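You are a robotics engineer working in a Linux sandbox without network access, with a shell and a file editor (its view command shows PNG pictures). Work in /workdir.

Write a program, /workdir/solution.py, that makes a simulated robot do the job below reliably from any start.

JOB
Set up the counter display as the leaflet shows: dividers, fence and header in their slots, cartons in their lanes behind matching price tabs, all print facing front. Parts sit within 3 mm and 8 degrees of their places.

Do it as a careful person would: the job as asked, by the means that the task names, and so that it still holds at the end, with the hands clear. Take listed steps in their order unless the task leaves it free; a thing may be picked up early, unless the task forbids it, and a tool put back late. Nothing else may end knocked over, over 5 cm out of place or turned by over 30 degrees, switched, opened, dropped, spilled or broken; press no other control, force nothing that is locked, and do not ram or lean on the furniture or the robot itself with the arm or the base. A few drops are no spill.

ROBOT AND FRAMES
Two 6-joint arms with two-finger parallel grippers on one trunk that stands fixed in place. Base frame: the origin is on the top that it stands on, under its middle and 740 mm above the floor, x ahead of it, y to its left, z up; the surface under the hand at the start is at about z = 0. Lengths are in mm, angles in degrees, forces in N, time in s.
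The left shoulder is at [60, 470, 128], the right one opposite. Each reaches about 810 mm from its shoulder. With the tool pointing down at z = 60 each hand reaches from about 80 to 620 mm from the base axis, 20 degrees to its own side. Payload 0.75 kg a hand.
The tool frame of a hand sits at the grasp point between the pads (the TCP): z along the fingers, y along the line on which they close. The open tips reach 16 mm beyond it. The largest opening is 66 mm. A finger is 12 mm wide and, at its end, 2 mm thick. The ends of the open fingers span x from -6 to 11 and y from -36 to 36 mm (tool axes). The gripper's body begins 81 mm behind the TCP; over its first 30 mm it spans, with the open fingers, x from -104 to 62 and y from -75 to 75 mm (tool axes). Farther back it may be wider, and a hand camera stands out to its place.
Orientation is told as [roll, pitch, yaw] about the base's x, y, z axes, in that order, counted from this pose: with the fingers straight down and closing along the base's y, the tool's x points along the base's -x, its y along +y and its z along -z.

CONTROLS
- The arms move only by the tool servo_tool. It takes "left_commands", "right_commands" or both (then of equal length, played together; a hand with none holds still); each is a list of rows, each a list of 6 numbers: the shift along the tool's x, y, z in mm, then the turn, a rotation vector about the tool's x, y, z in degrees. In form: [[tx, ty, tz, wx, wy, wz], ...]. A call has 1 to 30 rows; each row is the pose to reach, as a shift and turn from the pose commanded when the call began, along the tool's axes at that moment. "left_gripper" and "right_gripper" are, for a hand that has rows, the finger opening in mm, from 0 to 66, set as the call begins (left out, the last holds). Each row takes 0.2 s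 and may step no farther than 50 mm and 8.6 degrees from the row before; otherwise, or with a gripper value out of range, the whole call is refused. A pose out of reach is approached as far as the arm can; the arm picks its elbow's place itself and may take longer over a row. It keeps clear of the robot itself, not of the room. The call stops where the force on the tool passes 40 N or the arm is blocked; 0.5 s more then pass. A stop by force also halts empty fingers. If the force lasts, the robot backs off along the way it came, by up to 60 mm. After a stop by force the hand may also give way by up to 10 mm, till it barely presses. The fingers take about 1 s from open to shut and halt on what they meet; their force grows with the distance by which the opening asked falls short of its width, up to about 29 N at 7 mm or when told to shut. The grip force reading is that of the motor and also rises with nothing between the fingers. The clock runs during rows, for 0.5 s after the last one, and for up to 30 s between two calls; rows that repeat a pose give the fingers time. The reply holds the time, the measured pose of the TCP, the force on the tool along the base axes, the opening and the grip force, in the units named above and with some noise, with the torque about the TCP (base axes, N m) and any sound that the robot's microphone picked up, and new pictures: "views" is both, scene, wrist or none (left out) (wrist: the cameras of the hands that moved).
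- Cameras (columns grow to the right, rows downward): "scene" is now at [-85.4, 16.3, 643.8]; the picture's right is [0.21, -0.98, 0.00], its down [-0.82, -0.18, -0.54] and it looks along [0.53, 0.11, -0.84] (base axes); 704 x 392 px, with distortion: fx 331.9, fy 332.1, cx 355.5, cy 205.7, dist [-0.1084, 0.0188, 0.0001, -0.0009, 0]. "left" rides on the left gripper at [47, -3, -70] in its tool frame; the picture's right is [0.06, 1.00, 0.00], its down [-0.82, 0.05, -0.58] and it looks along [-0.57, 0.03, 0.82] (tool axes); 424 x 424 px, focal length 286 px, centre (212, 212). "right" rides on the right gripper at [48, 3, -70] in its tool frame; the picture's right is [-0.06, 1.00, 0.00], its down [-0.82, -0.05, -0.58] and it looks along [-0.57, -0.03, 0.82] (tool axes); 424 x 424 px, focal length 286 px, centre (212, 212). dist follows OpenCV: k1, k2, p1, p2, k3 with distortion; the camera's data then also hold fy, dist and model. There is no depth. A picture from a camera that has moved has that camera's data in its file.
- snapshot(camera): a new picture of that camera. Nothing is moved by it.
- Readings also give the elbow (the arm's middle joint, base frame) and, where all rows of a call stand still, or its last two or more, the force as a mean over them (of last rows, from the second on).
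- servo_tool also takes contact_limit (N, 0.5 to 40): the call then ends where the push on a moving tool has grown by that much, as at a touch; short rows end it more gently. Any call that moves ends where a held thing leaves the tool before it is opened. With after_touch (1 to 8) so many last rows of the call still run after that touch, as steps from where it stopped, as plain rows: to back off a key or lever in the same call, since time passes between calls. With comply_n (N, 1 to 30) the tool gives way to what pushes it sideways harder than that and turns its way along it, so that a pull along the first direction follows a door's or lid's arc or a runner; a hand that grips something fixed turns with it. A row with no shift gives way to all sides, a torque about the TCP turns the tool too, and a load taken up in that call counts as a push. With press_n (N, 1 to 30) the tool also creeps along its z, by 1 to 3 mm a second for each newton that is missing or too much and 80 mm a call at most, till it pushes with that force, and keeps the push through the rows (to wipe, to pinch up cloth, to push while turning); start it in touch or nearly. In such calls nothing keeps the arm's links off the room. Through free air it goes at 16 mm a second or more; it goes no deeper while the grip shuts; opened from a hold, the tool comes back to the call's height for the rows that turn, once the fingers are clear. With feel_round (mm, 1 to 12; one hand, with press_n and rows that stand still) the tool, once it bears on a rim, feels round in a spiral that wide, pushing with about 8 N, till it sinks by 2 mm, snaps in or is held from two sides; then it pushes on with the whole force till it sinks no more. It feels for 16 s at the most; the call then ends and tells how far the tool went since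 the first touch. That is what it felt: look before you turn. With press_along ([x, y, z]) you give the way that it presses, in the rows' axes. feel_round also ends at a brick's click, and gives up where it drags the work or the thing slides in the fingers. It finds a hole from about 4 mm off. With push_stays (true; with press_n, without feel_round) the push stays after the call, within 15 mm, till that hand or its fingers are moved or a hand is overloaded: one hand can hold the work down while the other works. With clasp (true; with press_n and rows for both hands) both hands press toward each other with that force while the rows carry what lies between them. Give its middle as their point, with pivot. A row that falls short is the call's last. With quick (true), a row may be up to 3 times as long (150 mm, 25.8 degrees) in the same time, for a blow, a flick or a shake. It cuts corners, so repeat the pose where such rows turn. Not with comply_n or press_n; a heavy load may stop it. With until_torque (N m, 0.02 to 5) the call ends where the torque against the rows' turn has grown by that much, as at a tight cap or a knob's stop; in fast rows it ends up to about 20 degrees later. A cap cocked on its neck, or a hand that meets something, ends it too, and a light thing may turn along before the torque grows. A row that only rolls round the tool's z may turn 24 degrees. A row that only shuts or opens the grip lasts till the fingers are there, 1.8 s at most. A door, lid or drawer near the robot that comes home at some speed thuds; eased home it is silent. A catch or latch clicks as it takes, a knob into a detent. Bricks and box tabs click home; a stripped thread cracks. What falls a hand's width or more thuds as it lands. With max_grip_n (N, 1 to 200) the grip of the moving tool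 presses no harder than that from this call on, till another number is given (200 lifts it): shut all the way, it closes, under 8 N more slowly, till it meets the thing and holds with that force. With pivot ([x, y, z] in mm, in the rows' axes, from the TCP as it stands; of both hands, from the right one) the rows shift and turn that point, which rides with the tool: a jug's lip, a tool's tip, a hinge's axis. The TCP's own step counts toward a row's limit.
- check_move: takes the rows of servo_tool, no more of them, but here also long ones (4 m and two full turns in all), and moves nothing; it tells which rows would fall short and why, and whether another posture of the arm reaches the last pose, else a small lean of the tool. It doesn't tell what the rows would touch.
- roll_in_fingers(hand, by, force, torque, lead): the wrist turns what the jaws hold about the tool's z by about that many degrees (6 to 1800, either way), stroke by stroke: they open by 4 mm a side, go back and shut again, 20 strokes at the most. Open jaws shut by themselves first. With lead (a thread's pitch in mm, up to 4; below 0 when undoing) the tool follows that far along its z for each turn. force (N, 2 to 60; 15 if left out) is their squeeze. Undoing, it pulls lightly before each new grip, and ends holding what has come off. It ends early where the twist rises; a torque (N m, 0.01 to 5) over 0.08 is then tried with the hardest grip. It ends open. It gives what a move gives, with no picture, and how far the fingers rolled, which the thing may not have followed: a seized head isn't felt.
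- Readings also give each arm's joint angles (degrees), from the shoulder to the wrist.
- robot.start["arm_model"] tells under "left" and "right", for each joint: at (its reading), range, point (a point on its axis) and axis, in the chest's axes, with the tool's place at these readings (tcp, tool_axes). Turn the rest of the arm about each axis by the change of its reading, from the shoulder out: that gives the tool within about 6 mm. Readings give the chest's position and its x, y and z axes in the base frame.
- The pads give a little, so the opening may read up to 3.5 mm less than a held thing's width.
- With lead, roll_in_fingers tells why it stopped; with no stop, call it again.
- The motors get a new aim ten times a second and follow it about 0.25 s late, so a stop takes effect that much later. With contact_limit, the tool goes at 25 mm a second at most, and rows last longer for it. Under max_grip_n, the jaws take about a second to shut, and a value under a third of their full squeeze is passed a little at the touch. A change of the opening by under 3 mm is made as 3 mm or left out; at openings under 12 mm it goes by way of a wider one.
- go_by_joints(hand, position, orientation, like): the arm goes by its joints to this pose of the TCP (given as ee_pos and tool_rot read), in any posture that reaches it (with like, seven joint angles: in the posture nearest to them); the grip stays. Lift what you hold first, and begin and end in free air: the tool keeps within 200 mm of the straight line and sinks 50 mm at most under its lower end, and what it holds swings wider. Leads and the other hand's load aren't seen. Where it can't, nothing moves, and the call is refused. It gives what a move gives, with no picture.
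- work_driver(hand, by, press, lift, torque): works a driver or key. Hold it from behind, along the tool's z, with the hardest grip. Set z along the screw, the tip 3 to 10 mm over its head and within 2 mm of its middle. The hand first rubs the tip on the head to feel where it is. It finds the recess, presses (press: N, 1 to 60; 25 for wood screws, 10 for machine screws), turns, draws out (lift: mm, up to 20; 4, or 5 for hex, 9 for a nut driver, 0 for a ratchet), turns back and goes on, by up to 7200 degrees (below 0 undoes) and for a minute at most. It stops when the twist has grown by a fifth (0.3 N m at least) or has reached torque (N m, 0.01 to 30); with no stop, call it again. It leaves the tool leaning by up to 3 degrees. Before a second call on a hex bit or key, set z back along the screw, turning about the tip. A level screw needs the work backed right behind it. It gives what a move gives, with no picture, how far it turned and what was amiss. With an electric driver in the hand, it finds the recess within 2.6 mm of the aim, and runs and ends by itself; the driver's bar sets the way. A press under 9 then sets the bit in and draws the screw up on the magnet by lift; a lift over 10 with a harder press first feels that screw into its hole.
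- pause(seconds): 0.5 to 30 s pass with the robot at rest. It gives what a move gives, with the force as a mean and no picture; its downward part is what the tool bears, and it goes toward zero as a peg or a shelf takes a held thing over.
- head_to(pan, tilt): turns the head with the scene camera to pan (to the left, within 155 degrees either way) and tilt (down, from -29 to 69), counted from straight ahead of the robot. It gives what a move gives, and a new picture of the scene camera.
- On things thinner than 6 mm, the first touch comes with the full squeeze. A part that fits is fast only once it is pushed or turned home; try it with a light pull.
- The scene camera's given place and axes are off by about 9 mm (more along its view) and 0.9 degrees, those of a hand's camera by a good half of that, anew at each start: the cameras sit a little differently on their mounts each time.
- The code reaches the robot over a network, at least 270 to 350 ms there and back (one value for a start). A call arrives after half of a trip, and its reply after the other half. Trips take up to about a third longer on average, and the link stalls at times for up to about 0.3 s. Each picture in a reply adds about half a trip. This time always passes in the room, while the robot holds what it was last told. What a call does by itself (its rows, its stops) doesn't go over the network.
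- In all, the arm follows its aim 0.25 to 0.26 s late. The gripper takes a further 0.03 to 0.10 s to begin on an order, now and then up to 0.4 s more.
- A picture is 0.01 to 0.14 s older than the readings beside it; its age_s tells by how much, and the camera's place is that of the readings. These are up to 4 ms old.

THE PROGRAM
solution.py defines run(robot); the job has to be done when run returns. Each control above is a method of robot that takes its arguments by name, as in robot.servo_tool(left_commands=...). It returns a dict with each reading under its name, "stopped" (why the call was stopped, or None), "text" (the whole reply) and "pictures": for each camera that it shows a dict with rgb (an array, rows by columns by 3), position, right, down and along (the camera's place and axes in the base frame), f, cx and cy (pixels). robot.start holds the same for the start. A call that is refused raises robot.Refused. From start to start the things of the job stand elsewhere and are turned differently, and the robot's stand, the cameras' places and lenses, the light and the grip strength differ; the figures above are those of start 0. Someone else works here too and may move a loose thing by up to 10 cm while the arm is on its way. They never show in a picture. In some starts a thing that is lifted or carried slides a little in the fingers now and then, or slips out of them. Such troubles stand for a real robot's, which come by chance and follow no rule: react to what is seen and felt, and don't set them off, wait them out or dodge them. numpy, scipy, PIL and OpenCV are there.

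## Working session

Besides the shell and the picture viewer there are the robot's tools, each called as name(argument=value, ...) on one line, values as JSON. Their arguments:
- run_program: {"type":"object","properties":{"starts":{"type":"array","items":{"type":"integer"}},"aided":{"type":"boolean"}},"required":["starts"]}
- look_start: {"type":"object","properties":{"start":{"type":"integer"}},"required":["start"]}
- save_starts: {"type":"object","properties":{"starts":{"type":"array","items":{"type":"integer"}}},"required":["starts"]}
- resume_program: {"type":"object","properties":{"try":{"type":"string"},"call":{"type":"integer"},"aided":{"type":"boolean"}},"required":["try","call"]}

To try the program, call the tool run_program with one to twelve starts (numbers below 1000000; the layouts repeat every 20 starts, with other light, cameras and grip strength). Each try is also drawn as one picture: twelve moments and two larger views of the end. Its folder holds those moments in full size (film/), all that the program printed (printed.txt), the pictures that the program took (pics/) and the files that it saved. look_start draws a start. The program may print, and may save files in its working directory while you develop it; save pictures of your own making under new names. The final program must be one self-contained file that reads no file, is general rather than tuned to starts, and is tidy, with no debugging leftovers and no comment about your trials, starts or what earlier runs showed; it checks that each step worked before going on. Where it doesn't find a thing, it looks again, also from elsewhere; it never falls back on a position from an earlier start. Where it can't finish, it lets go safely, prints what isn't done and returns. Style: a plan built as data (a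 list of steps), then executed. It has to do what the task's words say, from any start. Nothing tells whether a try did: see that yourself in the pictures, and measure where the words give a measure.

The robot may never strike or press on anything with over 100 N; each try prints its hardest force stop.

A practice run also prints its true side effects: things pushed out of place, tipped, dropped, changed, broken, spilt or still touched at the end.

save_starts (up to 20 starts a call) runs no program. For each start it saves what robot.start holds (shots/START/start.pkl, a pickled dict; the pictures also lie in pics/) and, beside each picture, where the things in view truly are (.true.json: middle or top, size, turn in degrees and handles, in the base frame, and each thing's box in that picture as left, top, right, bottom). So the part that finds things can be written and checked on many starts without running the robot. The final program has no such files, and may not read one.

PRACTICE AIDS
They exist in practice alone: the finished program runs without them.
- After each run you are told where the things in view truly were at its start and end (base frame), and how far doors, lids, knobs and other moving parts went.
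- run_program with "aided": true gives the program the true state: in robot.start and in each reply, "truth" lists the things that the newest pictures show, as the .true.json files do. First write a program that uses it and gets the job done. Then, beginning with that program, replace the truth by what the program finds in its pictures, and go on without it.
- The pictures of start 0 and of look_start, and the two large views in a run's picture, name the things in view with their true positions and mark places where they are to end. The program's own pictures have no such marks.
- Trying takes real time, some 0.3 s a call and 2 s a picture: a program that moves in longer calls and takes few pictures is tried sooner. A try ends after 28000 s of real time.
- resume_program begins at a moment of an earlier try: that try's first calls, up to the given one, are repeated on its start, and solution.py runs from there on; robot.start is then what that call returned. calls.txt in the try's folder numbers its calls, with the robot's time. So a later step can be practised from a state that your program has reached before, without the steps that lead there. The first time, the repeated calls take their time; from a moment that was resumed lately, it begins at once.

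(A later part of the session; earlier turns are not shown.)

```bash
cd /workdir; sed -n 420,700p src/f_work.py
```

```text
        raise Setback(f"the {part.kind.name}'s print could not be made out")

    def pick(self, leg):
        part, arm, grip = leg.part, leg.arm, leg.grip
        if not shows_print(part, grip):
            part.prints = None
        self.look_at(arm, part, turn_of(part.pose @ grip))
        above, opening = part.kind.bite + 14, min(OPEN, width_in(part, grip) + 16)
        self.travel(arm, backed(part.pose @ grip, above), **{arm.side + '_gripper': max(opening, 40)})
        view = arm.view(arm.picture())
        if not self.locate(part, view, arm, (1, 1, 0.3, 0.3, 0.3, 0.5)):
            if not part.thin or absence(view, colour_masks(view, arm.white), self.things(), part) > 0.3:
                self.lose(part)
        if shows_print(part, grip):
            learn_print(part, view)
        if arm.gap > opening + 3:
            arm.set_gap(opening)
        arm.glide(backed(part.pose @ grip, above - 8))
        arm.settle(part.pose @ grip, 0.9)
        held = six(inv(part.pose @ grip) @ arm.tool())
        arm.set_gap(0, 200 if part.thin else CARTON_GRIP, rows=1 if part.thin else 8)
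        if not max(1, width_in(part, grip) - 5) < arm.gap < width_in(part, grip) + 3:
            part.doubted = not part.thin
            raise Setback(f'the fingers did not close on the {part.kind.name}')
        part.pose = arm.tool() @ inv(grip @ motion(held * (1, 0, 1, 0, 1, 0)))  # the pads turn it and centre it
        if part.prints:
            view = arm.view(arm.picture())
            self.locate(part, view, arm, (2, 1, 2, 0.05, 0.05, 0.5))
            learn_print(part, view)
        arm.load, arm.grip, part.rack, self.leg = part, inv(part.pose) @ arm.tool(), None, leg
        arm.glide(up(arm.tool(), 30), free=False)

    # Putting it in its place

    def watch(self, watcher, part, poses, angles):
        """Takes the free hand to where its camera best sees a part at the last of its poses, held at these angles."""
        worker = self.other(watcher)
        ghosts = [Part(part.kind, pose) for pose in poses]
        busy = self.obstacles(part) + ghosts + [body for q in angles for body in worker.bodies(q)]
        bodies = [body for body in self.things() if body is not part] + [ghosts[-1]] + worker.bodies(angles[-1])
        point = 0.7 * poses[-1][:3, 3] + 0.3 * self.tray.pose[:3, 3]
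        best = (0, None)
        for yaw, tilt, distance in itertools.product((10, 30, 50, 70), (5, 20, 35), (220, 260, 310, 370)):
            goal = watcher.aimed(leaned(yaw * watcher.inward, tilt), point, distance)
            q = watcher.solve(goal)
            if q is None or goal[2, 3] < 100 or clearance(watcher.points(q, OPEN), busy, 25) < 25:
                continue
            view = watcher.view(self.robot.start['pictures'][watcher.side], q)
            edges = view.edges(bodies, [ghosts[-1]], 3.5)
            slopes = view.slopes(edges, poses[-1])
            spread = inv(slopes.T @ slopes + np.eye(6)).diagonal()
            merit = 1 / (spread @ (1, 1, 0.3, *np.radians(part.half[[2, 2, 1]]) ** 2))
            best = max(best, (merit, goal), key=lambda option: option[0])
        if best[1] is None:
            raise Setback(f'no view of the place of the {part.kind.name}')
        self.travel(watcher, best[1], **{watcher.side + '_gripper': OPEN})

    def measure(self, arm):
        """Corrects the pose of the part in an arm's fingers: a carton by its print, a thin part by both cameras."""
        part = arm.load
        views = [self.sight(camera) for camera in ([arm, self.other(arm)] if part.thin else [arm])]
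        part.pose = expected = arm.tool() @ inv(arm.grip)
        if part.thin:
            fit = fit_body(part, views, self.things(), arm.tool(), (4, 0.7, 3, 0.2, 3, 0.3))
            if fit.share < 0.6:
                near, part.pose = part.pose, expected
                wide = fit_body(part, views, self.things(), arm.tool(), (10, 0.7, 10, 0.2, 10, 0.3),
                                ((16, 1.3), 0, (16, 1.3), 0, (24, 1.5), 0))
                if wide.share < fit.share + 0.12 or wide.count < 1.2 * fit.count:
                    part.pose = near if fit.share > 0.3 else expected
        elif fit_print(part, views[0], arm.tool(), (10, 1, 10, 1, 10, 1),
                       ((12, 3), 0, (16, 4), 0, (24, 8), 0)).share < 0.4:
            part.pose = expected
            raise Setback(f'the {part.kind.name} has shifted in the fingers')
        arm.grip = inv(part.pose) @ arm.tool()

    def end_heights(self, part):
        """Heights over the tray's floor of the lowest corners at a part's -y end and at its +y end."""
        heights = apply(inv(self.tray.pose) @ part.pose, part.corners)[:, 2].reshape(2, 2, 2)
        return heights.min((0, 2))

    def over(self, step, height, aside):
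        """A pose above a step's place, and off it along the tray's x."""
        return self.tray.pose @ shift(aside, 0, height) @ inv(self.tray.pose) @ self.pose_of(step)

    def pass_gate(self, arm, step, rim, aside):
        """Eases the held part down past a rim; where only one end went in, the other one follows from there."""
        part, caught = arm.load, 0
        for attempt, (across, along) in enumerate(NUDGES):
            grip = shift(across, caught or along, 0) @ arm.grip if part.thin else arm.grip
            if not caught:
                arm.settle(self.over(step, rim + 3, aside) @ grip, 0.8, 3)
            arm.feel(self.over(step, rim - 6, aside) @ grip, min(3, (2 if part.thin else 1) + 0.3 * attempt))
            self.measure(arm)
            ends = self.end_heights(part)
            if ends.max() < rim - 1.5 and apart(part.pose, self.pose_of(step))[1] < 6:
                return
            caught = np.sign(ends[0] - ends[1]) if part.thin and ends.min() < rim - 5 and attempt % 5 < 4 else 0
            if not caught:
                arm.glide(up(arm.tool(), rim + 5 - ends.min()), free=False)
                self.measure(arm)
        raise Setback(f'the {part.kind.name} would not go in')

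    def insert(self, arm, step):
        part, (rim, aside) = arm.load, step.gates[0]
        self.travel(arm, self.over(step, rim + 16, aside) @ arm.grip)
        if part.thin:
            poses = [self.over(step, height, aside) for height in (85, 0, rim + 6)]
            angles = [arm.raised(arm.angles, (pose @ arm.grip)[2, 3]) for pose in poses]
            self.watch(self.other(arm), part, poses, angles)
        arm.glide(self.over(step, rim + 8, aside) @ arm.grip)
        self.measure(arm)
        for rim, next_aside in step.gates:
            if next_aside != aside:
                arm.glide(self.over(step, rim + 7, aside) @ arm.grip)
            aside = next_aside
            self.pass_gate(arm, step, rim, aside)
        if not part.thin:
            arm.glide(self.over(step, 4, aside) @ arm.grip)
            arm.settle(self.over(step, 3, 0) @ arm.grip, 0.6, 3)
        arm.glide(self.over(step, -1.5 if part.thin else -0.5, 0) @ arm.grip, 1.5, free=False)

    def set_down(self, arm, target):
        self.travel(arm, up(target, 25) @ arm.grip)
        if arm.load.prints:
            with suppress(Setback):
                self.measure(arm)
        arm.glide(up(target, 6) @ arm.grip)
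        arm.glide(up(target, -1.5) @ arm.grip, 1.5, free=False)

    def let_go(self, arm):
        part, arm.load = arm.load, None
        arm.set_gap(min(OPEN, width_in(part, arm.grip) + 12), rows=2)
        arm.glide(up(arm.tool(), part.kind.bite + 20), 6, free=False)

    def check(self, arm, part, step):
        """Measures a part that stands free in the tray, and raises a setback unless it is at its place."""
        views = [self.sight(camera) for camera in ([self.other(arm), arm] if part.thin else [arm])]
        part.pose = place = self.pose_of(step)
        if part.thin:
            fit = fit_body(part, views, self.things(), place, (2, 2, 2, 2, 2, 2))
        else:
            fit = fit_print(part, views[0], place, (5, 3, 8, 0.2, 0.2, 3), ((9, 3), (6, 3), (12, 4), 0, 0, 0))
        if fit.share < 0.33:
            part.pose = place
            raise Setback(f'the {part.kind.name} could not be made out in its place')
        if not self.is_at(part, step):
            raise Setback(f'the {part.kind.name} is off its place')

    def is_at(self, part, step):
        distance, angle = apart(part.pose, self.pose_of(step))
        return distance < (3.5 if part.thin else 2.4) and angle < 6

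    # The plan's steps

    def hunt(self, kind):
        """Looks from above with the hands for a part that the head doesn't see."""
        for arm, x, y in itertools.product(self.arms, (-90, 20, 130), (60, 190, 320)):
            goal = arm.aimed(leaned(0, 5), apply(self.tray.pose, np.array([x, -y * arm.inward, 0])), 270)
            if self.has_room(arm, goal, 20):
                self.park(self.other(arm))
                self.travel(arm, goal, **{arm.side + '_gripper': OPEN})
                self.survey(arm.view(arm.picture()), arm.white)
                if self.lying_about(kind):
                    return
        raise Setback(f'no {kind.name} was found')

    def take(self, step):
        """Picks up a part for a step, or one that is in the way, unless a close look finds the step done."""
        if not self.lying_about(step.kind):
            self.hunt(step.kind)
        for part in self.lying_about():
            if part.doubted:
                self.inspect(part)
        for part in filter(self.has_fallen, self.lying_about()):
            self.pick(self.righting_leg(part))
            part.doubted = True
            return
        leg = self.choose_leg(sorted(self.lying_about(step.kind),
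                                     key=lambda part: apart(part.pose, self.pose_of(step))[0]), step)
        if leg.part.kind is step.kind and not leg.part.faced:
            self.read_print(leg.arm, leg.part)
            leg = self.choose_leg([leg.part], step)
        if leg.part.kind is step.kind and self.is_at(leg.part, step):
            self.look_at(leg.arm, leg.part, turn_of(leg.part.pose @ leg.grip))
            if self.is_at(leg.part, step):
                return self.accept(leg.part, step)
        self.pick(leg)

    def accept(self, part, step):
        self.loose.remove(part)
        self.placed[step], self.setbacks = part, 0

    def deliver(self, leg, step):
        if isinstance(leg.stop, Step):
            self.insert(leg.arm, leg.stop)
            self.let_go(leg.arm)
            self.check(leg.arm, leg.part, leg.stop)
        else:
            self.set_down(leg.arm, leg.stop)
            self.let_go(leg.arm)
        if leg.stop is step:
            self.accept(leg.part, step)

    def advance(self, step):
        """Carries a part one leg toward the step's place."""
        self.look_around()
        if not any(arm.load for arm in self.arms):
            self.take(step)
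        if any(arm.load for arm in self.arms):
            self.deliver(self.leg, step)

    def put_aside(self, arm):
        part = arm.load
        poses = (self.resting(part, spot, turn('z', yaw) @ levelling(part.pose).T)
                 for spot in self.spots(part, part.pose[:2, 3]) for yaw in (0, 90, -90, 180))
        pose = next((pose for pose in poses if self.effort(arm, part, arm.grip, pose, 30) < np.inf), None)
        if pose is not None:
            self.set_down(arm, pose)
        self.let_go(arm)

    def recover(self, setback):
        """Brings the hands straight up into free air; a carton is put aside, to be taken afresh."""
        self.setbacks += 1
        if isinstance(setback, Slip):
            part = setback.part
            part.pose, part.doubted = self.resting(part, part.pose[:3, 3], part.pose), not part.thin
        for arm in self.arms:
            try:
                if not arm.load and arm.gap < OPEN - 4:
                    arm.set_gap(min(OPEN, arm.gap + 12), rows=2)
                if arm.tool()[2, 3] < 200:
                    arm.move([arm.raised(arm.angles, arm.tool()[2, 3] + rise) for rise in (20, 40, 60)], 8, free=False)
                if arm.load and not arm.load.thin:
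                    self.put_aside(arm)
            except Slip as slip:
                self.recover(slip)
            except Setback as further:
                print(further)

    def work(self, plan):
        """Does the steps in their order; stops at one that fails time and again."""
        tries = Counter()
        while True:
            step = next((step for step in plan if step not in self.placed), None)
            tries[step] += 1
            if step is None or tries[step] > TRIES:
                return
            try:
                if not self.ready:
                    self.prepare()
                self.advance(step)
            except Setback as setback:
                print(f'{setback}; trying again')
                self.recover(setback)

    def finish(self):
        """Leaves the hands empty and clear."""
        for arm in self.arms:
            with suppress(Setback):
                if arm.load:
                    self.put_aside(arm)
        for arm in sorted(self.arms, key=lambda arm: arm.tool()[1, 3] * arm.inward):
            with suppress(Setback):
                self.park(arm)


def run(robot):
    shop = Workshop(robot)
    shop.work(PLAN)
    shop.finish()
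    for step in PLAN:
        if step not in shop.placed:
            print(f'Not done: the {step.kind.name} at x = {step.x}, y = {step.y} in the tray.')
```

```bash
cd /workdir; cat src/e_arm.py; cat src/z_dev.py
```

```text
# ---------------------------------------------------------------------------------------------------------- arms

SHOULDERS = {'left': (60, 470, 128), 'right': (60, -470, 128)}
DOWN = turn('y', 180)  # the tool pointing down, with its camera toward the robot
JOINT_AXES = 'zyyzyz'  # waist, shoulder, elbow, forearm roll, wrist pitch, wrist roll
LOWEST, HIGHEST = np.array([-150, -85, 29, -100, 18, -168]), np.array([150, 65, 160, 100, 121, 168])
PLAY = np.array([0.16, 0.7, 0.3, 0.08, 0.08, 0.08])  # by how much a moving joint trails its command
OPEN = 66
FOREARM = [(-35, 35, -35, 35, -300, 30, 'black')]

# How far off an arm may be: joint zeros, joint gains, sag under weight, the pose of its foot and of its hand.
DOUBT = np.array([[3] * 6, [0.01] * 6, [0.01, 0.1, 0.2, 0.3, 0.2, 0.01], [20, 20, 1.5, 0.3, 0.3, 1],
                  [0.7, 0.7, 0.7, 0.3, 0.3, 0.3]])


def links(side, angles):
    """Poses of the six joints and of the tool."""
    poses = [shift(*SHOULDERS[side])]
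    for axis, angle, offset in zip(JOINT_AXES, angles, (0, 0, (60, 0, 300), (0, 0, 300), 0, 0)):
        poses.append((poses[-1] @ shift(*offset) if offset else poses[-1]) @ turn(axis, angle))
    return poses[1:] + [poses[-1] @ shift(0, 0, 200)]


def joint_angles(side, tool):
    """Angles that put the tool at a pose, or stretch the arm toward it."""
    x, y, z = apply(tool, np.array([0, 0, -200])) - SHOULDERS[side]
    upper, crank = np.hypot(60, 300), np.arctan2(60, 300)
    reach = np.clip(norm([x, y, z]), 10, upper + 299.999)
    bend = np.arccos((reach ** 2 - upper ** 2 - 300 ** 2) / (600 * upper))
    lean = np.arctan2(np.hypot(x, y), z) - np.arccos((reach ** 2 + upper ** 2 - 300 ** 2) / (2 * upper * reach))
    waist, shoulder, elbow = np.degrees([np.arctan2(y, x), lean - crank, bend + crank])
    M = inv(turn('z', waist) @ turn('y', shoulder + elbow)) @ tool
    wrist = np.arctan2(M[1, 2], M[0, 2]), np.arccos(M[2, 2].clip(-1, 1)), np.arctan2(M[2, 1], -M[2, 0])
    return np.array([waist, shoulder, elbow, *np.degrees(wrist)])


def error_terms(side, angles):
    """What each joint's zero, gain and sag are multiplied by."""
    poses = links(side, angles)
    centres = np.array([(poses[1] + poses[2]) / 2, (poses[2] + poses[3]) / 2, poses[5] @ shift(0, 0, 80)])[:, :3, 3]
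    torques = [np.cross((centres[first:] - T[:3, 3]).sum(0), (0, 0, -0.009)) @ T[:3, 'xyz'.index(axis)]
               for T, axis, first in zip(poses, JOINT_AXES, (0, 0, 1, 1, 2, 2))]
    return np.array([np.ones(6), angles - (0, 15, 80, 0, 80, 0), torques])


@lru_cache
def hand_shell(gap):
    return Body(hand_boxes(gap), np.eye(4)).shell


def clearance(points, obstacles, limit=30):
    return min(body.distance(points, limit) for body in obstacles)


def width_in(part, grip):
    return part.kind.size[np.abs(grip[:3, 1]).argmax()]


class Arm:
    """One arm: its motors, a model of its errors learnt from pictures, and what it holds."""

    def __init__(self, robot, side):
        self.robot, self.side = robot, side
        self.inward = -1 if side == 'left' else 1
        self.note(robot.start)
        self.aim = self.reading  # the pose last commanded
        self.slack = np.zeros(6)  # command less reading, for joints in the middle of their play
        self.told_mount = self.mount = inv(self.reading) @ camera_pose(robot.start['pictures'][side])
        self.errors = np.zeros_like(DOUBT)
        self.patch = np.eye(4)  # what the model left over at the last sighting
        self.sightings = []
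        self.white = None  # how its camera shows white
        self.load, self.grip = None, None  # the part held, and the tool's pose in that part's frame
        self.forearm = Body(FOREARM, np.eye(4)).shell

    def note(self, reply):
        roll, pitch, yaw = reply[self.side + '_tool_rot']
        self.reading = shift(*reply[self.side + '_ee_pos']) @ turn('z', yaw) @ turn('y', pitch) @ turn('x', roll) @ DOWN
        self.angles = joint_angles(self.side, self.reading)
        self.gap, self.force = reply[self.side + '_finger_gap'], np.array(reply[self.side + '_ft_force'])

    # The model of its errors

    def foot(self):
        return shift(*SHOULDERS[self.side]) @ motion(self.errors[3]) @ inv(shift(*SHOULDERS[self.side]))

    def tool(self, angles=None):
        """Where the tool truly is at these motor angles, or now."""
        angles = self.angles if angles is None else angles
        angles = angles + (self.errors[:3] * error_terms(self.side, angles)).sum(0)
        return self.patch @ self.foot() @ links(self.side, angles)[-1] @ motion(self.errors[4])

    def solve(self, tool):
        """Motor angles that truly put the tool at a pose, or None if it is out of reach."""
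        angles = joint_angles(self.side, inv(self.patch @ self.foot()) @ tool @ inv(motion(self.errors[4])))
        motors = angles - (self.errors[:3] * error_terms(self.side, angles - self.errors[0])).sum(0)
        return motors if angles[2] > 20 and ((motors > LOWEST) & (motors < HIGHEST)).all() else None

    def learn(self, angles, tool, information):
        """Fits the model to all sightings of the tool; information is that of this one, in the tool's axes."""
        spread = inv(information + 1e-4 * np.eye(6)) + np.diag([0.3, 0.3, 0.3, 0.1, 0.1, 0.1]) ** 2
        self.sightings.append((angles, error_terms(self.side, angles), tool, inv(spread)))
        for _ in range(3 if len(self.sightings) < 12 else 1):
            normal, pull = np.diag(DOUBT.ravel() ** -2), -self.errors.ravel() / DOUBT.ravel() ** 2
            foot, hand = self.foot(), motion(self.errors[4])
            for motors, terms, seen, weight in self.sightings:
                poses = foot @ links(self.side, motors + (self.errors[:3] * terms).sum(0))
                back = inv(poses[-1] @ hand)
                turns = [(back @ T, 'xyz'.index(axis)) for T, axis in zip(poses, JOINT_AXES)]
                base = back @ foot @ shift(*SHOULDERS[self.side])
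                turns += [(base, axis) for axis in range(3)]
                axes, points = (np.array([T[:3, axis if k else 3] for T, axis in turns]) for k in (1, 0))
                spins = np.c_[np.radians(np.cross(points, axes)), axes].T
                slopes = np.hstack([*(spins[:, :6] * row for row in terms), np.r_[base[:3, :3], np.zeros((3, 3))],
                                    spins[:, 6:], np.eye(6)])
                miss = six(back @ seen)
                weight = weight / (1 + miss @ weight @ miss / 25) if len(self.sightings) > 12 else weight
                normal += slopes.T @ weight @ slopes
                pull += slopes.T @ weight @ miss
            self.errors += np.linalg.solve(normal, pull).reshape(DOUBT.shape)
        self.patch = motion(six(tool @ inv(self.tool(angles)) @ self.patch))

    # Its shape

    def bodies(self, angles=None):
        angles = self.angles if angles is None else angles
        return [Body(hand_boxes(self.gap), self.tool(angles)), Body(FOREARM, links(self.side, angles)[3])]

    def points(self, angles, gap, load=None, grip=None):
        """Points all over the hand, the forearm and a load."""
        tool = self.tool(angles)
        points = [apply(tool, hand_shell(round(gap))), apply(links(self.side, angles)[3], self.forearm)]
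        return np.vstack(points + ([apply(tool @ inv(grip), load.shell)] if load else []))

    def picture(self):
        picture = self.robot.snapshot(camera=self.side)['pictures'][self.side]
        self.reading = camera_pose(picture) @ inv(self.told_mount)
        self.angles = joint_angles(self.side, self.reading)
        return picture

    def view(self, picture, angles=None):
        """A picture of the hand's camera, placed where the model has that camera."""
        view = View(picture, self.tool(angles) @ self.mount)
        hide_fingers(view, self.mount, self.gap)
        return view

    def aimed(self, turned, point, distance):
        """The tool's pose, turned as given, from which its camera looks at a point."""
        return shift(*point - apply(turned @ self.mount, np.array([0, 0, distance]))) @ turned

    # Its moves

    def send(self, poses, **options):
        """Commands tool poses, as the motors read them, row by row."""
        while poses:
            rows = [six(inv(self.aim) @ pose) for pose in poses[:30]]
            rows = list(itertools.takewhile(lambda row: norm(row[3:]) < 165, rows))
            try:
                reply = self.robot.servo_tool(**{self.side + '_commands': np.array(rows).tolist()}, **options)
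            except self.robot.Refused as refusal:
                raise Setback(f'a move was refused: {refusal}')
            self.note(reply)
            self.aim, poses = poses[len(rows) - 1], poses[len(rows):]
            trouble = reply['stopped'] or next((key for key in reply if 'out of reach' in key), None)
            if trouble:
                self.aim = self.reading
            if self.load:
                part, part.pose = self.load, self.tool() @ inv(self.grip)
                if 'left the tool' in str(trouble) or self.gap < 0.3 * width_in(part, self.grip):
                    self.load = None
                    raise Slip(part)
            if trouble:
                raise Setback(f'the {self.side} arm stopped: {trouble}')

    def commands(self, waypoints, pace, ease=False):
        """Poses that lead the joints through waypoints at about pace mm a row, ahead of them by their play."""
        poses, here = [], self.angles
        for there in waypoints:
            distance, angle = apart(links(self.side, here)[-1], links(self.side, there)[-1])
            count = max(distance / pace, angle / 7, np.abs(there - here).max() / 7) * (1.6 if ease else 1)
            shares = np.linspace(0, 1, int(count) + 2)[1:]
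            shares = (1 - np.cos(np.pi * shares)) / 2 if ease else shares
            lead = self.slack + PLAY * np.clip((there - here) / 0.05, -1, 1)
            poses += [links(self.side, here + share * (there - here) + lead)[-1] for share in shares]
            here = there
        filled = [self.aim]
        for pose in poses:
            step = six(inv(filled[-1]) @ pose)
            count = int(max(norm(step[:3]) / 46, norm(step[3:]) / 8)) + 1
            filled += [filled[-1] @ motion(step * (i + 1) / count) for i in range(count)]
        return filled[1:]

    def move(self, waypoints, pace, ease=False, free=True, **options):
        """Goes through waypoints of motor angles; a move through free air also tells about the joints' slack."""
        before = ([self.angles] + waypoints)[-2]
        self.send(self.commands(waypoints, pace, ease), **options)
        if free and norm(self.force) < 10:
            lead = joint_angles(self.side, self.aim) - self.angles - PLAY * np.sign(waypoints[-1] - before)
            self.slack += 0.5 * (lead - self.slack) * (np.abs(waypoints[-1] - before) > 0.05)

    def line(self, goal):
        """Waypoints along the straight way to a pose."""
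        start = self.tool()
        step = six(inv(start) @ goal)
        count = int(norm(step[:3]) / 20) + 1
        waypoints = [self.solve(start @ motion(step * (i + 1) / count)) for i in range(count)]
        if any(angles is None for angles in waypoints):
            raise Setback(f"a place is out of the {self.side} arm's reach")
        return waypoints

    def glide(self, goal, pace=4.0, free=True):
        """Goes slowly and straight to a pose."""
        self.move(self.line(goal), pace, free=free)

    def settle(self, goal, within, tries=4):
        """Glides to a pose and corrects till the tool is within so much of it sideways."""
        for _ in range(tries):
            self.glide(goal, 3)
            off = (self.tool() - goal)[:3, 3]
            if off[2] > 3 and self.force[2] > 10:
                raise Setback(f'the {self.side} hand met something on its way down')
            if np.hypot(*off[:2]) < within and abs(off[2]) < 1.5:
                return

    def feel(self, goal, sway):
        """Creeps to a pose while circling ever wider about the way, so that a part finds past a rim."""
        poses = self.commands(self.line(goal), max(apart(self.tool(), goal)[0], 0.1) / 29)
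        shares = np.linspace(0, 1, len(poses))
        radii = sway * np.minimum(1.5 * shares, 6 * (1 - shares)).clip(0, 1)
        self.send([shift(radius * np.cos(1.1 * i), radius * np.sin(1.1 * i), 0) @ pose
                   for i, (radius, pose) in enumerate(zip(radii, poses))])

    def set_gap(self, gap, force=200, rows=1):
        self.send([self.aim] * rows, **{self.side + '_gripper': gap, 'max_grip_n': force})

    def raised(self, angles, height):
        """Motor angles with the tool straight above at a height, drawn in as far as the arm's reach needs."""
        tool = self.tool(angles)
        toward = np.r_[SHOULDERS[self.side][:2] - tool[:2, 3], 0]
        for share in np.arange(0, 0.4, 0.02):
            found = self.solve(shift(*share * toward) @ up(tool, height - tool[2, 3]))
            if found is not None:
                return found
        return angles

    def travel(self, goal, obstacles, margin=14, least=5, **options):
        """Goes to a pose by the lowest way that keeps the hand and its load clear, by the margin if it can."""
        start, end = self.angles, self.solve(goal)
        if end is None:
            raise Setback(f"a place is out of the {self.side} arm's reach")
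        gap = max(self.gap, options.get(self.side + '_gripper', 0))

        def room(angles):
            return clearance(self.points(angles, gap, self.load, self.grip), obstacles, margin)

        def tightest(a, b, need):
            count = int(max(apart(self.tool(a), self.tool(b))[0] / 14, np.abs(b - a).max() / 5)) + 2
            spare = 0
            for angles in np.linspace(a, b, count)[1:-1]:
                spare = min(spare, room(angles) - need)
                if spare < least - margin:
                    break
            return spare

        first, last = room(start) - 2, room(end) - 2
        top, best = max(self.tool(start)[2, 3], goal[2, 3]), (-np.inf, None)
        for rise in (None, 0, 20, 45, 75, 110, 150, 200):
            a, b = (start, end) if rise is None else (self.raised(start, top + rise), self.raised(end, top + rise))
            near = rise is None and apart(self.tool(start), goal)[0] < 80
            spare = min(tightest(a, b, min(first, last) if near else margin),
                        tightest(start, a, first), tightest(b, end, last))
            if spare > best[0]:
                best = spare, [a, b, end]
            if spare >= 0:
                break
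        if best[0] < least - margin:
            raise Setback(f'no clear way for the {self.side} arm')
        waypoints = [b for a, b in zip([start] + best[1], best[1]) if np.abs(b - a).max() > 0.3] or [end]
        self.move(waypoints, 40, ease=True, **options)




# ======== development tail ========
import pickle as _pk, time as _time, copy as _copy, os as _os, sys as _sys, traceback as _tb
np.set_printoptions(precision=2, suppress=True, linewidth=200)
_S = dict(n=0, t=0.0, shop=None, k=0, cpu=_time.process_time())
_log = open('trace.txt', 'w', buffering=1)
def _say(*a): print('[%d %.0fs]' % (_S['n'], _S['t']), *a, file=_log)
class _Proxy:
    def __init__(s, r): s._r = r; s.start = r.start; s.Refused = r.Refused
    def __getattr__(s, name):
        def f(**kw):
            r = getattr(s._r, name)(**kw); _S['n'] += 1; _S['t'] = r.get('time_s', _S['t'])
            extra = {k: v for k, v in r.items() if not k.startswith(('left', 'right', 'chest', 'head', 'time', 'text', 'pictures', 'truth')) and v}
            extra.pop('stops so far', 0)
            if extra: _say('REPLY', extra)
            if 'time_s' in r: _S['last'] = r
            return r
        return f
def _light(b): return dict(low=b.low, high=b.high, colours=b.colours, pose=b.pose.copy(), kind=getattr(b, 'kind', None) and b.kind.name)
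def _dump(tag, views, bodies, target, before, args):
    _S['k'] += 1; _os.makedirs('fits', exist_ok=True)
    _pk.dump(dict(tag=tag, n=_S['n'], views=[dict(pose=v.pose, focal=v.focal, centre=v.centre, free=np.packbits(v.free), png=cv2.imencode('.png', v.image.clip(0, 255).round().astype(np.uint8))[1]) for v in views],
                  bodies=[_light(b) for b in bodies], target=[bodies.index(b) for b in target], before=before, args=args), open('fits/%03d.pkl' % _S['k'], 'wb'))
    return _S['k']
_fb, _fc = fit_body, fit_camera
def fit_body(body, views, bodies, frame, sigma, ranges=None):
    T = body.pose; f = _fb(body, views, bodies, frame, sigma, ranges); who = _sys._getframe(1).f_code.co_name
    k = _dump(who, views, bodies, [body], T, (frame, sigma, ranges))
    _say('  #%d body' % k, who, body.kind.name if isinstance(body, Part) else 'tray', '%.2f %d' % f[:2], 'moved', six(inv(frame) @ body.pose @ inv(T) @ frame), 'at', six(inv(_S['shop'].tray.pose) @ body.pose) if isinstance(body, Part) else six(body.pose)); return f
_fp = fit_print
def fit_print(body, view, frame, sigma, ranges):
    T = body.pose; f = _fp(body, view, frame, sigma, ranges); who = _sys._getframe(1).f_code.co_name
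    k = _dump(who, [view], _S['shop'].things(), [body], T, (frame, sigma, ranges))
    _say('  #%d body' % k, who, body.kind.name, 'P%.2f' % f[0], 'moved', six(inv(frame) @ body.pose @ inv(T) @ frame), 'at', six(inv(_S['shop'].tray.pose) @ body.pose)); return f
def fit_camera(view, bodies, wanted, frame, sigma, ranges=None):
    T = view.pose; f = _fc(view, bodies, wanted, frame, sigma, ranges); who = _sys._getframe(1).f_code.co_name
    k = _dump(who, [view], bodies, wanted, T, (frame, sigma, ranges))
    _say('  #%d cam' % k, who, '%.2f %d' % f[:2], six(inv(frame) @ view.pose @ inv(T) @ frame)); return f
def _wrap(cls, name, after):
    old = getattr(cls, name)
    def new(self, *a, **k):
        r = old(self, *a, **k); after(self, r, *a, **k); return r
    setattr(cls, name, new)
def _off(arm, goal): return np.r_[(arm.tool() - goal)[:3, 3], six(arm.tool() @ inv(goal))[3:]]
def _force(arm): return np.array(_S['last'][arm.side + '_ft_force'])
_wrap(Arm, 'settle', lambda s, r, goal, *a, **k: _say('  settle', s.side, _off(s, goal)))
_wrap(Arm, 'feel', lambda s, r, goal, *a, **k: _say('  feel', s.side, _off(s, goal), 'F', _force(s)))
_wrap(Arm, 'glide', lambda s, r, goal, *a, **k: k.get('free', True) or _say('  glide', s.side, _off(s, goal), 'F', _force(s)))
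_wrap(Arm, 'set_gap', lambda s, r, *a, **k: _say('  gap', s.side, a, s.gap, _S['last'][s.side + '_grip_force']))
_wrap(Workshop, 'calibrate', lambda s, r, arm: _say('calibrated', arm.side, len(arm.sightings), arm.errors.round(2).tolist(), 'slack', arm.slack))
_wrap(Workshop, 'plan_leg', lambda s, r, part, step: _say('LEG', part.kind.name, r and (r.arm.side, 'final' if r.stop is step else s.pose_of(r.stop)[:3, 3], round(r.cost), 'yaw %.0f tilt %.0f' % (np.degrees(np.arctan2(-r.grip[0, 1], r.grip[1, 1])), np.degrees(np.arcsin(r.grip[2, 0])))), 'cpu %.0f' % (_time.process_time() - _S['cpu'])))
_wrap(Workshop, '__init__', lambda s, r, robot: _S.update(shop=s))
_si = Setback.__init__
def _plain(o, seen):
    if isinstance(o, (Body, Arm, Workshop)):
        if id(o) not in seen:
            seen[id(o)] = d = {'_class': type(o).__name__}
            d.update({k: _plain(v, seen) for k, v in o.__dict__.items() if k not in ('robot', 'rims', 'shell', 'leg')})
        return seen[id(o)]
    if isinstance(o, Step): return ('Step', PLAN.index(o))
    if isinstance(o, Kind): return ('Kind', o.name)
    if isinstance(o, (list, tuple)): return (list if isinstance(o, list) else tuple)(_plain(x, seen) for x in o)
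    if isinstance(o, dict): return {_plain(k, seen): _plain(v, seen) for k, v in o.items()}
    return o
def _save(name): _pk.dump(_plain(_S['shop'], {}), open(name, 'wb'))
def _setback(s, *a): _si(s, *a); _say('SETBACK', *a); _save('shop%d.pkl' % _S['n'])
_wrap(Workshop, 'forget', lambda s, r, part: _say('FORGET', part.kind.name, part.pose[:3, 3], _sys._getframe(2).f_code.co_name))
_wrap(Workshop, 'accept', lambda s, r, part, step: _say('PLACED', PLAN.index(step), part.kind.name, six(inv(s.pose_of(step)) @ part.pose)))
_ps = print_side
def print_side(*a):
    r = _ps(*a); _say('  print side', r); return r
_wrap(Workshop, 'look_around', lambda s, r: _save('shop%d.pkl' % _S['n']))
Setback.__init__ = _setback
_run = run
def run(robot):
    t = _time.time()
    try: _run(_Proxy(robot))
    finally:
        print('cpu %.0f real %.0f' % (_time.process_time() - _S['cpu'], _time.time() - t))
        _pk.dump(dict(tray=_S['shop'].tray.pose, arms=[(a.side, a.sightings, a.errors, a.mount) for a in _S['shop'].arms]), open('state.pkl', 'wb'))
```

```bash
cd /workdir; cat src/b_shapes.py src/c_vision.py
```

```text
# -------------------------------------------------------------------------------------------------------- shapes

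COLOURS = {  # of faces that look up, where white is 200
    'table': (148, 141, 133), 'mat': (62, 72, 91), 'wood': (170, 138, 98), 'white': (200, 200, 200),
    'grey': (95, 98, 104), 'black': (48, 48, 48), 'red': (195, 72, 68), 'yellow': (235, 195, 52),
    'green': (55, 115, 78), 'orange': (228, 130, 70), 'purple': (122, 92, 163), 'teal': (60, 138, 143),
}
MAT, FLOOR = 12.0, 17.6  # heights of the mat on the board and of the tray's floor


class Body:
    """Boxes (x0, x1, y0, y1, z0, z1, colour) at a pose."""

    def __init__(self, boxes, pose):
        self.pose = pose
        spans = np.array([box[:6] for box in boxes], float).reshape(-1, 3, 2)
        self.low, self.high = spans.min(2), spans.max(2)
        self.colours = np.array([COLOURS[box[6]] for box in boxes], float)

    @cached_property
    def rims(self):
        """Points along the boxes' edges: place, step along, the two faces' normals, box, way to a corner, length."""
        rows = []
        for box, (low, high) in enumerate(zip(self.low, self.high)):
            for a, su, sv in itertools.product(range(3), (-1, 1), (-1, 1)):
                u, v, length = (a + 1) % 3, (a + 2) % 3, high[a] - low[a]
                n = int(np.clip(length, 1, 300))
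                along = (np.arange(n) + 0.5) * length / n
                row = np.zeros((n, 15))
                row[:, [u, v]] = (high if su > 0 else low)[u], (high if sv > 0 else low)[v]
                row[:, [3 + a, 6 + u, 9 + v, 12, 14]] = length / n, su, sv, box, length
                row[:, a], row[:, 13] = low[a] + along, np.minimum(along, along[::-1])
                rows.append(row)
        return np.vstack(rows)

    @cached_property
    def shell(self):
        """Points all over the boxes' faces, closer on small boxes."""
        points = []
        for low, high in zip(self.low, self.high):
            counts = np.ceil((high - low) / np.clip(np.median(high - low) / 3, 5, 16)).astype(int) + 1
            cells = np.indices(counts).reshape(3, -1).T / (counts - 1)
            points.append(low + cells[((cells == 0) | (cells == 1)).any(1)] * (high - low))
        return np.vstack(points)

    def distance(self, points, limit):
        """How near the points come, up to a limit."""
        points = apply(inv(self.pose), points)
        near = ((points > self.low.min(0) - limit) & (points < self.high.max(0) + limit)).all(1)
        if not near.any():
            return limit
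        beyond = np.maximum(self.low - points[near, None], points[near, None] - self.high)
        return min(limit, (norm(beyond.clip(0), axis=2) + beyond.max(2).clip(None, 0)).min())

    def cast(self, origin, rays):
        """For each ray: the depth at which it meets the body, the box, and the z of that face's normal."""
        origin, rays = apply(inv(self.pose), origin), rays @ self.pose[:3, :3]
        slopes = (1 / np.where(np.abs(rays) < 1e-9, 1e-9, rays)).astype(np.float32).T[:, :, None]
        a, b = (slopes * (side - origin).astype(np.float32).T[:, None] for side in (self.low, self.high))
        enter = np.minimum(a, b)
        depth = enter.max(0)
        depth[(depth > np.maximum(a, b).min(0)) | (depth < 0)] = np.inf
        ray, box = np.arange(len(rays)), depth.argmin(1)
        axis = enter[:, ray, box].argmax(0)
        grazing = np.abs(rays[ray, axis]) < 0.08 * norm(rays, axis=1)  # such a face mirrors what lies behind it
        return np.where(grazing, np.inf, depth[ray, box]), box, -np.sign(rays[ray, axis]) * self.pose[2, axis]


class Part(Body):
    """One of the things to be placed."""

    def __init__(self, kind, pose):
        x, y, z = self.half = np.array(kind.size) / 2
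        boxes = [(-x, x, -y, y, -z, z, kind.colour)]
        if kind is HEADER:
            boxes.append((-x - 0.05, -x, -y, y, z - 42, z, 'green'))
        super().__init__(boxes, pose)
        self.kind = kind
        self.thin = x < 3
        self.corners = self.half * list(itertools.product((-1, 1), repeat=3))
        self.rack = None
        self.prints = None  # a carton's top, once it was seen from close by
        self.faced = kind in (DIVIDER, FENCE)  # whether it is known which side is the front
        self.doubted = False  # whether it may have toppled

    def height(self):
        """From its lowest corner up to its middle."""
        return np.abs(self.pose[2, :3]) @ self.half


# What is printed on a carton, as boxes in parts of its half size, and how much of each box the print covers:
# the band, the name and the label on the front, the bar code on the back, the name on the top.
CARTON_MARKS = ((-1, -1, -1, 1, 0.68, 1, 1.0), (-1, -1, -0.4, 0.4, -0.15, 0.55, 0.4),
                (-1, -1, -0.75, 0.75, -0.65, -0.25, 1.0), (1, 1, -0.78, 0.78, -0.8, -0.25, 1.0),
                (-0.65, 0.65, -0.4, 0.4, 1, 1, 0.4))


def tray_boxes():
    boxes = [(-112.3, 91.9, -107.9, 107.9, -3, 0, 'white')]
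    slots = (np.arange(12) - 5.5) * 15
    for side in (-1, 1):
        boxes.append((side * 72.3, side * 75.2, -92, 92, 0, COMB, 'grey'))
        boxes += [(side * 61.25, side * 72.3, a, b, 0, COMB, 'grey')
                  for a, b in zip([-92, *slots + 1.87], [*slots - 1.87, 92])]
    posts = [(-81.25, 0, 98.8, FENCE_POST), (82.3, 0, 98.8, HEADER_POST)]
    posts += [(-103.3, y, 19.65, CLIP) for y in (-52.5, 0, 52.5)]
    for (x, y, end, height), side in itertools.product(posts, (-1, 1)):
        boxes.append((x - 4.7, x + 4.7, y + side * end, y + side * (end + 3.7), 0, height, 'grey'))
        boxes += [(x + jaw * 2, x + jaw * 4.7, y + side * (end - 5.85), y + side * end, 0, height, 'grey')
                  for jaw in (-1, 1)]
    return boxes


def rack_boxes(part):
    """The wooden blocks between which a thin part stands at first, in its own frame."""
    end, foot = part.half[1] - 2, -part.half[2]
    return [(jaw * 2, jaw * 7.5, side * max(end - 24, 0), side * end, foot, foot + 10, 'wood')
            for jaw in (-1, 1) for side in (-1, 1)]


def hand_boxes(gap):
    """A hand in its tool frame."""
    finger = [(-4, 10, 3, 6, 16), (-10, 12, 7, -8, 6), (-18, 14, 14, -30, -8), (-30, 22, 28, -81, -30)]
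    boxes = [(x0, x1, side * gap / 2, side * (gap / 2 + thick), z0, z1, 'black')
             for x0, x1, thick, z0, z1 in finger for side in (-1, 1)]
    return boxes + [(-45, 62, -75, 75, -111, -81, 'black'), (-130, 30, -30, 30, -150, -90, 'black'),
                    (-45, 45, -45, 45, -235, -150, 'black'), (30, 64, -20, 20, -81, -60, 'black')]


# In the tray's frame: the board, the table, and the room kept free for the leaflet that leans behind the board.
BOARD = (-144.4, 173.2, -388.7, 386.4)
BOARD_BOXES = [(*BOARD, MAT - FLOOR - 1, MAT - FLOOR, 'mat'), (*BOARD, -FLOOR, MAT - FLOOR - 1, 'wood')]
TABLE_BOXES = [(-900, 900, -1200, 1200, -60, -FLOOR, 'table')]
LEAFLET_BOXES = [(BOARD[1] + 20 + 0.55 * z, 600, -260, 340, z - FLOOR, z + 50 - FLOOR, 'table')
                 for z in range(0, 300, 50)]


# -------------------------------------------------------------------------------------------------------- seeing

# Samples along edges as a camera should see them: their places in the room and in the picture, the direction
# across the edge, and the change of the colour's logarithm in that direction (a unit vector, and its size).
Edges = namedtuple('Edges', 'points pixels across change contrast')
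GRAINS = (1.5, 0.8, 0.4)  # mm between the samples of a print, from coarse to fine
DARK = 14  # added to a brightness before its logarithm is taken
Fit = namedtuple('Fit', 'share count information')  # share of the samples that met an edge, and how many did


class View:
    """A picture and the pose of its camera (x right, y down, z along the view)."""

    def __init__(self, picture, pose):
        self.pose = pose
        self.focal = np.array([picture['f'], picture.get('fy', picture['f'])])
        self.centre = np.array([picture['cx'], picture['cy']]) - 0.5
        rgb = np.asarray(picture['rgb'])
        self.free = np.zeros(rgb.shape[:2], np.uint8)  # pixels that show the room
        self.free[3:-3, 3:-3] = 1
        if 'dist' in picture:
            lens = np.array([[self.focal[0], 0, self.centre[0]], [0, self.focal[1], self.centre[1]], [0, 0, 1]])
            rgb = cv2.undistort(rgb, lens, np.array(picture['dist'], float))
        self.image = cv2.GaussianBlur(rgb.astype(np.float32), (0, 0), 0.6)

    @lru_cache(maxsize=8)
    def softened(self, grain):
        """The picture's brightness, blurred to suit samples that lie grain mm apart close to the camera."""
        return cv2.GaussianBlur(self.image.sum(2).astype(float), (0, 0), 2 * grain)

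    def project(self, points):
        local = apply(inv(self.pose), points)
        return local[..., :2] / np.maximum(local[..., 2:], 1e-3) * self.focal + self.centre, local[..., 2]

    def rays(self, pixels):
        return np.c_[(pixels - self.centre) / self.focal, np.ones(len(pixels))] @ self.pose[:3, :3].T

    def at_height(self, pixel, z):
        ray = self.rays(np.array([pixel], float))[0]
        return self.pose[:3, 3] + ray * (z - self.pose[2, 3]) / min(ray[2], -1e-3)

    def read(self, image, pixels):
        """An image's values at the nearest pixels."""
        columns = (pixels[..., 0] + 0.5).clip(0, image.shape[1] - 1).astype(int)
        return image[(pixels[..., 1] + 0.5).clip(0, image.shape[0] - 1).astype(int), columns]

    def cast(self, bodies, pixels):
        """What should show at these pixels: depth, body, box, colour, and how far the face looks up."""
        rays, n = self.rays(pixels), len(pixels)
        depth, owner, boxes, facing = np.full(n, np.inf), np.full(n, -1), np.zeros(n, int), np.ones(n)
        colour = np.tile(np.array(COLOURS['table'], float), (n, 1))
        for index, body in enumerate(bodies):
            far, box, normal = body.cast(self.pose[:3, 3], rays)
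            hit = far < depth
            depth[hit], owner[hit], boxes[hit], facing[hit] = far[hit], index, box[hit], normal[hit].clip(0)
            colour[hit] = body.colours[box[hit]]
        return depth, owner, boxes, colour, facing

    def edges(self, bodies, wanted, spacing=5.0):
        """The edges of the wanted bodies that should be seen among all the bodies."""
        rows = []
        for body in wanted:
            rims = body.rims
            toward = apply(inv(body.pose), self.pose[:3, 3]) - rims[:, :3]
            rims = rims[((rims[:, 6:9] * toward).sum(1) > 0) | ((rims[:, 9:12] * toward).sum(1) > 0)]
            points = apply(body.pose, rims[:, :3])
            pixels, depth = self.project(points)
            along = self.project(points + rims[:, 3:6] @ body.pose[:3, :3].T)[0] - pixels
            length = norm(along, axis=1) + 1e-9
            keep = (depth > 15) & (self.read(self.free, pixels) > 0)
            keep &= rims[:, 13] * length > 1.2 * norm(rims[:, 3:6], axis=1)
            dense = np.where(rims[:, 14] < 0.3 * rims[:, 14].max(initial=0), 2, 1)  # short edges count double
            keep &= np.diff(np.floor(np.cumsum(length * keep * dense) / spacing), prepend=0) > 0
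            rows.append(np.c_[points, pixels, along[:, 1] / length, -along[:, 0] / length, depth,
                              np.full(len(rims), bodies.index(body)), rims[:, 12]][keep])
        rows = np.vstack(rows)
        n, pixels, across = len(rows), rows[:, 3:5], rows[:, 5:7]
        seen = self.cast(bodies, np.vstack([pixels, pixels - 1.3 * across, pixels + 1.3 * across]))
        depth, owner, box, colour, facing = (values.reshape(3, n, *values.shape[1:]) for values in seen)
        own = (owner == rows[:, 8]) & (box == rows[:, 9])
        shade = np.where(colour[..., 2] > 180, 0.75, 0.56)  # of a side face against a top face
        before, after = np.log(colour * (shade + (1 - shade) * facing)[..., None] + DARK)[1:]
        size = norm(after - before, axis=1)
        # Between faces of one colour, only the rim of a top face can be relied on.
        sure = (colour[1] != colour[2]).any(1) | np.where(facing[1] > facing[2], own[1], own[2])
        keep = (depth[0] > rows[:, 7] - 0.4) & (own[1] | own[2]) & sure & (size > 0.3)
        return Edges(rows[keep, :3], pixels[keep], across[keep], (after - before)[keep] / size[keep, None], size[keep])

    def steps(self, edges, reach):
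        """For each sample, the four likeliest colour steps within reach across it: offsets and merits."""
        if not len(edges.points):
            return np.zeros((0, 4)), np.zeros((0, 4))
        offsets = np.arange(-reach - 2, reach + 2.1, 0.5)
        line = edges.pixels[:, None] + offsets[:, None] * edges.across[:, None]
        along = edges.across[:, None, ::-1] * [1.2, -1.2]
        profile = sum(cv2.remap(self.image, (line + k * along).astype(np.float32), None, cv2.INTER_CUBIC,
                                borderMode=cv2.BORDER_REPLICATE) for k in (-1, 0, 1)).clip(0) / 3
        rise = ((profile[:, 2:] - profile[:, :-2]) * edges.change[:, None]).sum(2)
        a, b, c = rise[:, 1:-3], rise[:, 2:-2], rise[:, 3:-1]
        peak = (b > a) & (b >= c) & (b > 2.5) & (self.read(self.free, line[:, 3:-3]) > 0)
        where = offsets[3:-3] + 0.25 * (a - c) / np.minimum(a - 2 * b + c, -1e-6)
        jump = np.log((profile[:, 6:] + DARK) / (profile[:, :-6] + DARK))
        size = (jump * edges.change[:, None]).sum(2)
        likeness = size / (norm(jump, axis=2) + 1e-6)
        merit = peak * (1.8 * size / edges.contrast[:, None]).clip(0, 1) * likeness.clip(0, 1) ** 2
        best = np.argsort(-merit, axis=1)[:, :4]
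        return np.take_along_axis(where * peak, best, 1), np.take_along_axis(merit, best, 1)

    def slopes(self, edges, frame):
        """Pixels by which each sample moves across its edge, per mm and degree of the edges in a frame's axes."""
        local, across = apply(inv(self.pose), edges.points), edges.across * self.focal
        pull = np.c_[across, -(across * local[:, :2]).sum(1) / local[:, 2]] / local[:, 2:]
        pull = pull @ self.pose[:3, :3].T @ frame[:3, :3]
        return np.c_[pull, np.radians(np.cross(apply(inv(frame), edges.points), pull))]

    def scores(self, edges, moves, blur):
        """How well the edges suit the picture after each of many moves."""
        soft = cv2.GaussianBlur(np.log(self.image + DARK), (0, 0), blur)
        gradient = np.dstack([np.gradient(soft, axis=1), np.gradient(soft, axis=0)]) * self.free[..., None] * 3.4 * blur
        weights = np.c_[edges.change * edges.across[:, :1], edges.change * edges.across[:, 1:]]
        weights = (weights / edges.contrast[:, None]).astype(np.float32)
        cameras = (inv(self.pose) @ moves)[:, :3].astype(np.float32)
        total = np.zeros(len(moves))
        for i in range(0, len(weights), 1 + len(weights) // 250):
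            local = cameras @ np.append(edges.points[i], 1).astype(np.float32)
            pixels = local[:, :2] / np.maximum(local[:, 2:], 1) * self.focal + self.centre
            total += (self.read(gradient, pixels) @ weights[i]).clip(-0.3, 1)
        return total


def align(views, edges_in, move, frame, sigma, reaches=(8, 4, 2, 2), done=np.eye(4)):
    """Brings edges onto the pictures. move(D) moves them by D; sigma is how far off they may be, in frame's axes."""
    prior = np.diag(1 / np.array(sigma, float) ** 2)
    for reach in reaches:
        edges = [edges_in(view) for view in views]
        slopes = np.vstack([view.slopes(e, frame) for view, e in zip(views, edges)])
        where, merit = map(np.vstack, zip(*[view.steps(e, reach) for view, e in zip(views, edges)]))
        so_far, step = six(inv(frame) @ done @ frame), np.zeros(6)
        for width in np.geomspace(0.6 * reach, max(0.6, 0.2 * reach), 6):
            votes = merit * np.exp(-0.5 * ((where - (slopes @ step)[:, None]) / width) ** 2)
            total = votes.sum(1)
            weight = total / (total + 0.15) * merit.max(1) / max(width, 1) ** 2
            information = (slopes.T * weight) @ slopes
            pull = slopes.T @ (weight * (votes * where).sum(1) / (total + 1e-9))
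            step = np.linalg.solve(information + prior, pull - prior @ so_far)
        change = frame @ motion(step) @ inv(frame)
        move(change)
        done = change @ done
    count = int((total > 0.25).sum())
    return Fit(count / max(len(total), 1), count, information)


def search(views, edges_in, frame, ranges, blur=2.2):
    """The move, out of a grid in frame's axes, after which the edges suit the pictures best."""
    moves = frame @ motion(grid(*ranges)) @ inv(frame)
    return moves[sum(view.scores(edges_in(view), moves, blur) for view in views).argmax()]


def fit_camera(view, bodies, wanted, frame, sigma, ranges=None):
    """Corrects a view's pose by the wanted bodies; with ranges, after a search in the camera's own axes."""
    def edges_in(seen):
        return seen.edges(bodies, wanted)

    def move(change):
        view.pose = inv(change) @ view.pose

    jump = search([view], edges_in, view.pose, ranges) if ranges else np.eye(4)
    move(jump)
    return align([view], edges_in, move, frame, sigma, (10, 5, 3, 2) if ranges else (5, 3, 2), jump)


def fit_body(body, views, bodies, frame, sigma, ranges=None):
    """Corrects a body's pose by its edges in the views; with ranges, after a search in frame's axes."""
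    def edges_in(view):
        return view.edges(bodies, [body], 3.5)

    def move(change):
        body.pose = change @ body.pose

    jump = search(views, edges_in, frame, ranges) if ranges else np.eye(4)
    move(jump)
    return align(views, edges_in, move, frame, sigma, (6, 4, 2, 2), jump)


def top_print(view, part, pose, grain):
    """The print on a part's top as a view shows it for a pose of the part: details of about grain mm, normalised."""
    xs, ys = (np.arange(2 - half, half - 2, grain) for half in part.half[:2])
    points = np.dstack([*np.meshgrid(xs, ys), np.full((len(ys), len(xs)), part.half[2])])
    pixels = view.project(apply(pose, points))[0]
    image = ndimage.map_coordinates(view.softened(grain), pixels.T[::-1], order=1, mode='nearest')
    detail = (image - cv2.GaussianBlur(image, (0, 0), 3)) * np.outer(np.hanning(len(xs)), np.hanning(len(ys))) ** 0.5
    return detail.ravel() / (norm(detail) + 1e-6)


def learn_print(part, view):
    part.prints = {grain: top_print(view, part, part.pose, grain) for grain in GRAINS}


def fit_print(part, view, frame, sigma, ranges):
    """Corrects a part's pose by the print on its top, as it was seen before; the share is how alike they are."""
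    def moved(step):
        return frame @ motion(step) @ inv(frame) @ part.pose

    def misfit(step, grain):
        return top_print(view, part, moved(step), grain) - part.prints[grain]

    steps, prior = grid(*ranges), np.diag((0.03 / np.array(sigma, float)) ** 2)
    step = steps[np.argmin([norm(misfit(step, GRAINS[0])) for step in steps])].astype(float)
    for grain in np.repeat(GRAINS, 4):
        slopes = 5 * np.array([misfit(step + nudge, grain) - misfit(step - nudge, grain) for nudge in np.eye(6) / 10])
        step -= np.linalg.solve(slopes @ slopes.T + prior, slopes @ misfit(step, grain) + prior @ step)
    likeness = 1 - norm(misfit(step, GRAINS[-1])) ** 2
    part.pose = moved(step)
    return Fit(likeness, len(part.prints[GRAINS[0]]), None)


def camera_pose(picture):
    """A picture's camera pose as the robot tells it."""
    T = shift(*picture['position'])
    T[:3, :3] = Rotation.from_matrix(np.array([picture['right'], picture['down'], picture['along']]).T).as_matrix()
    return T
```

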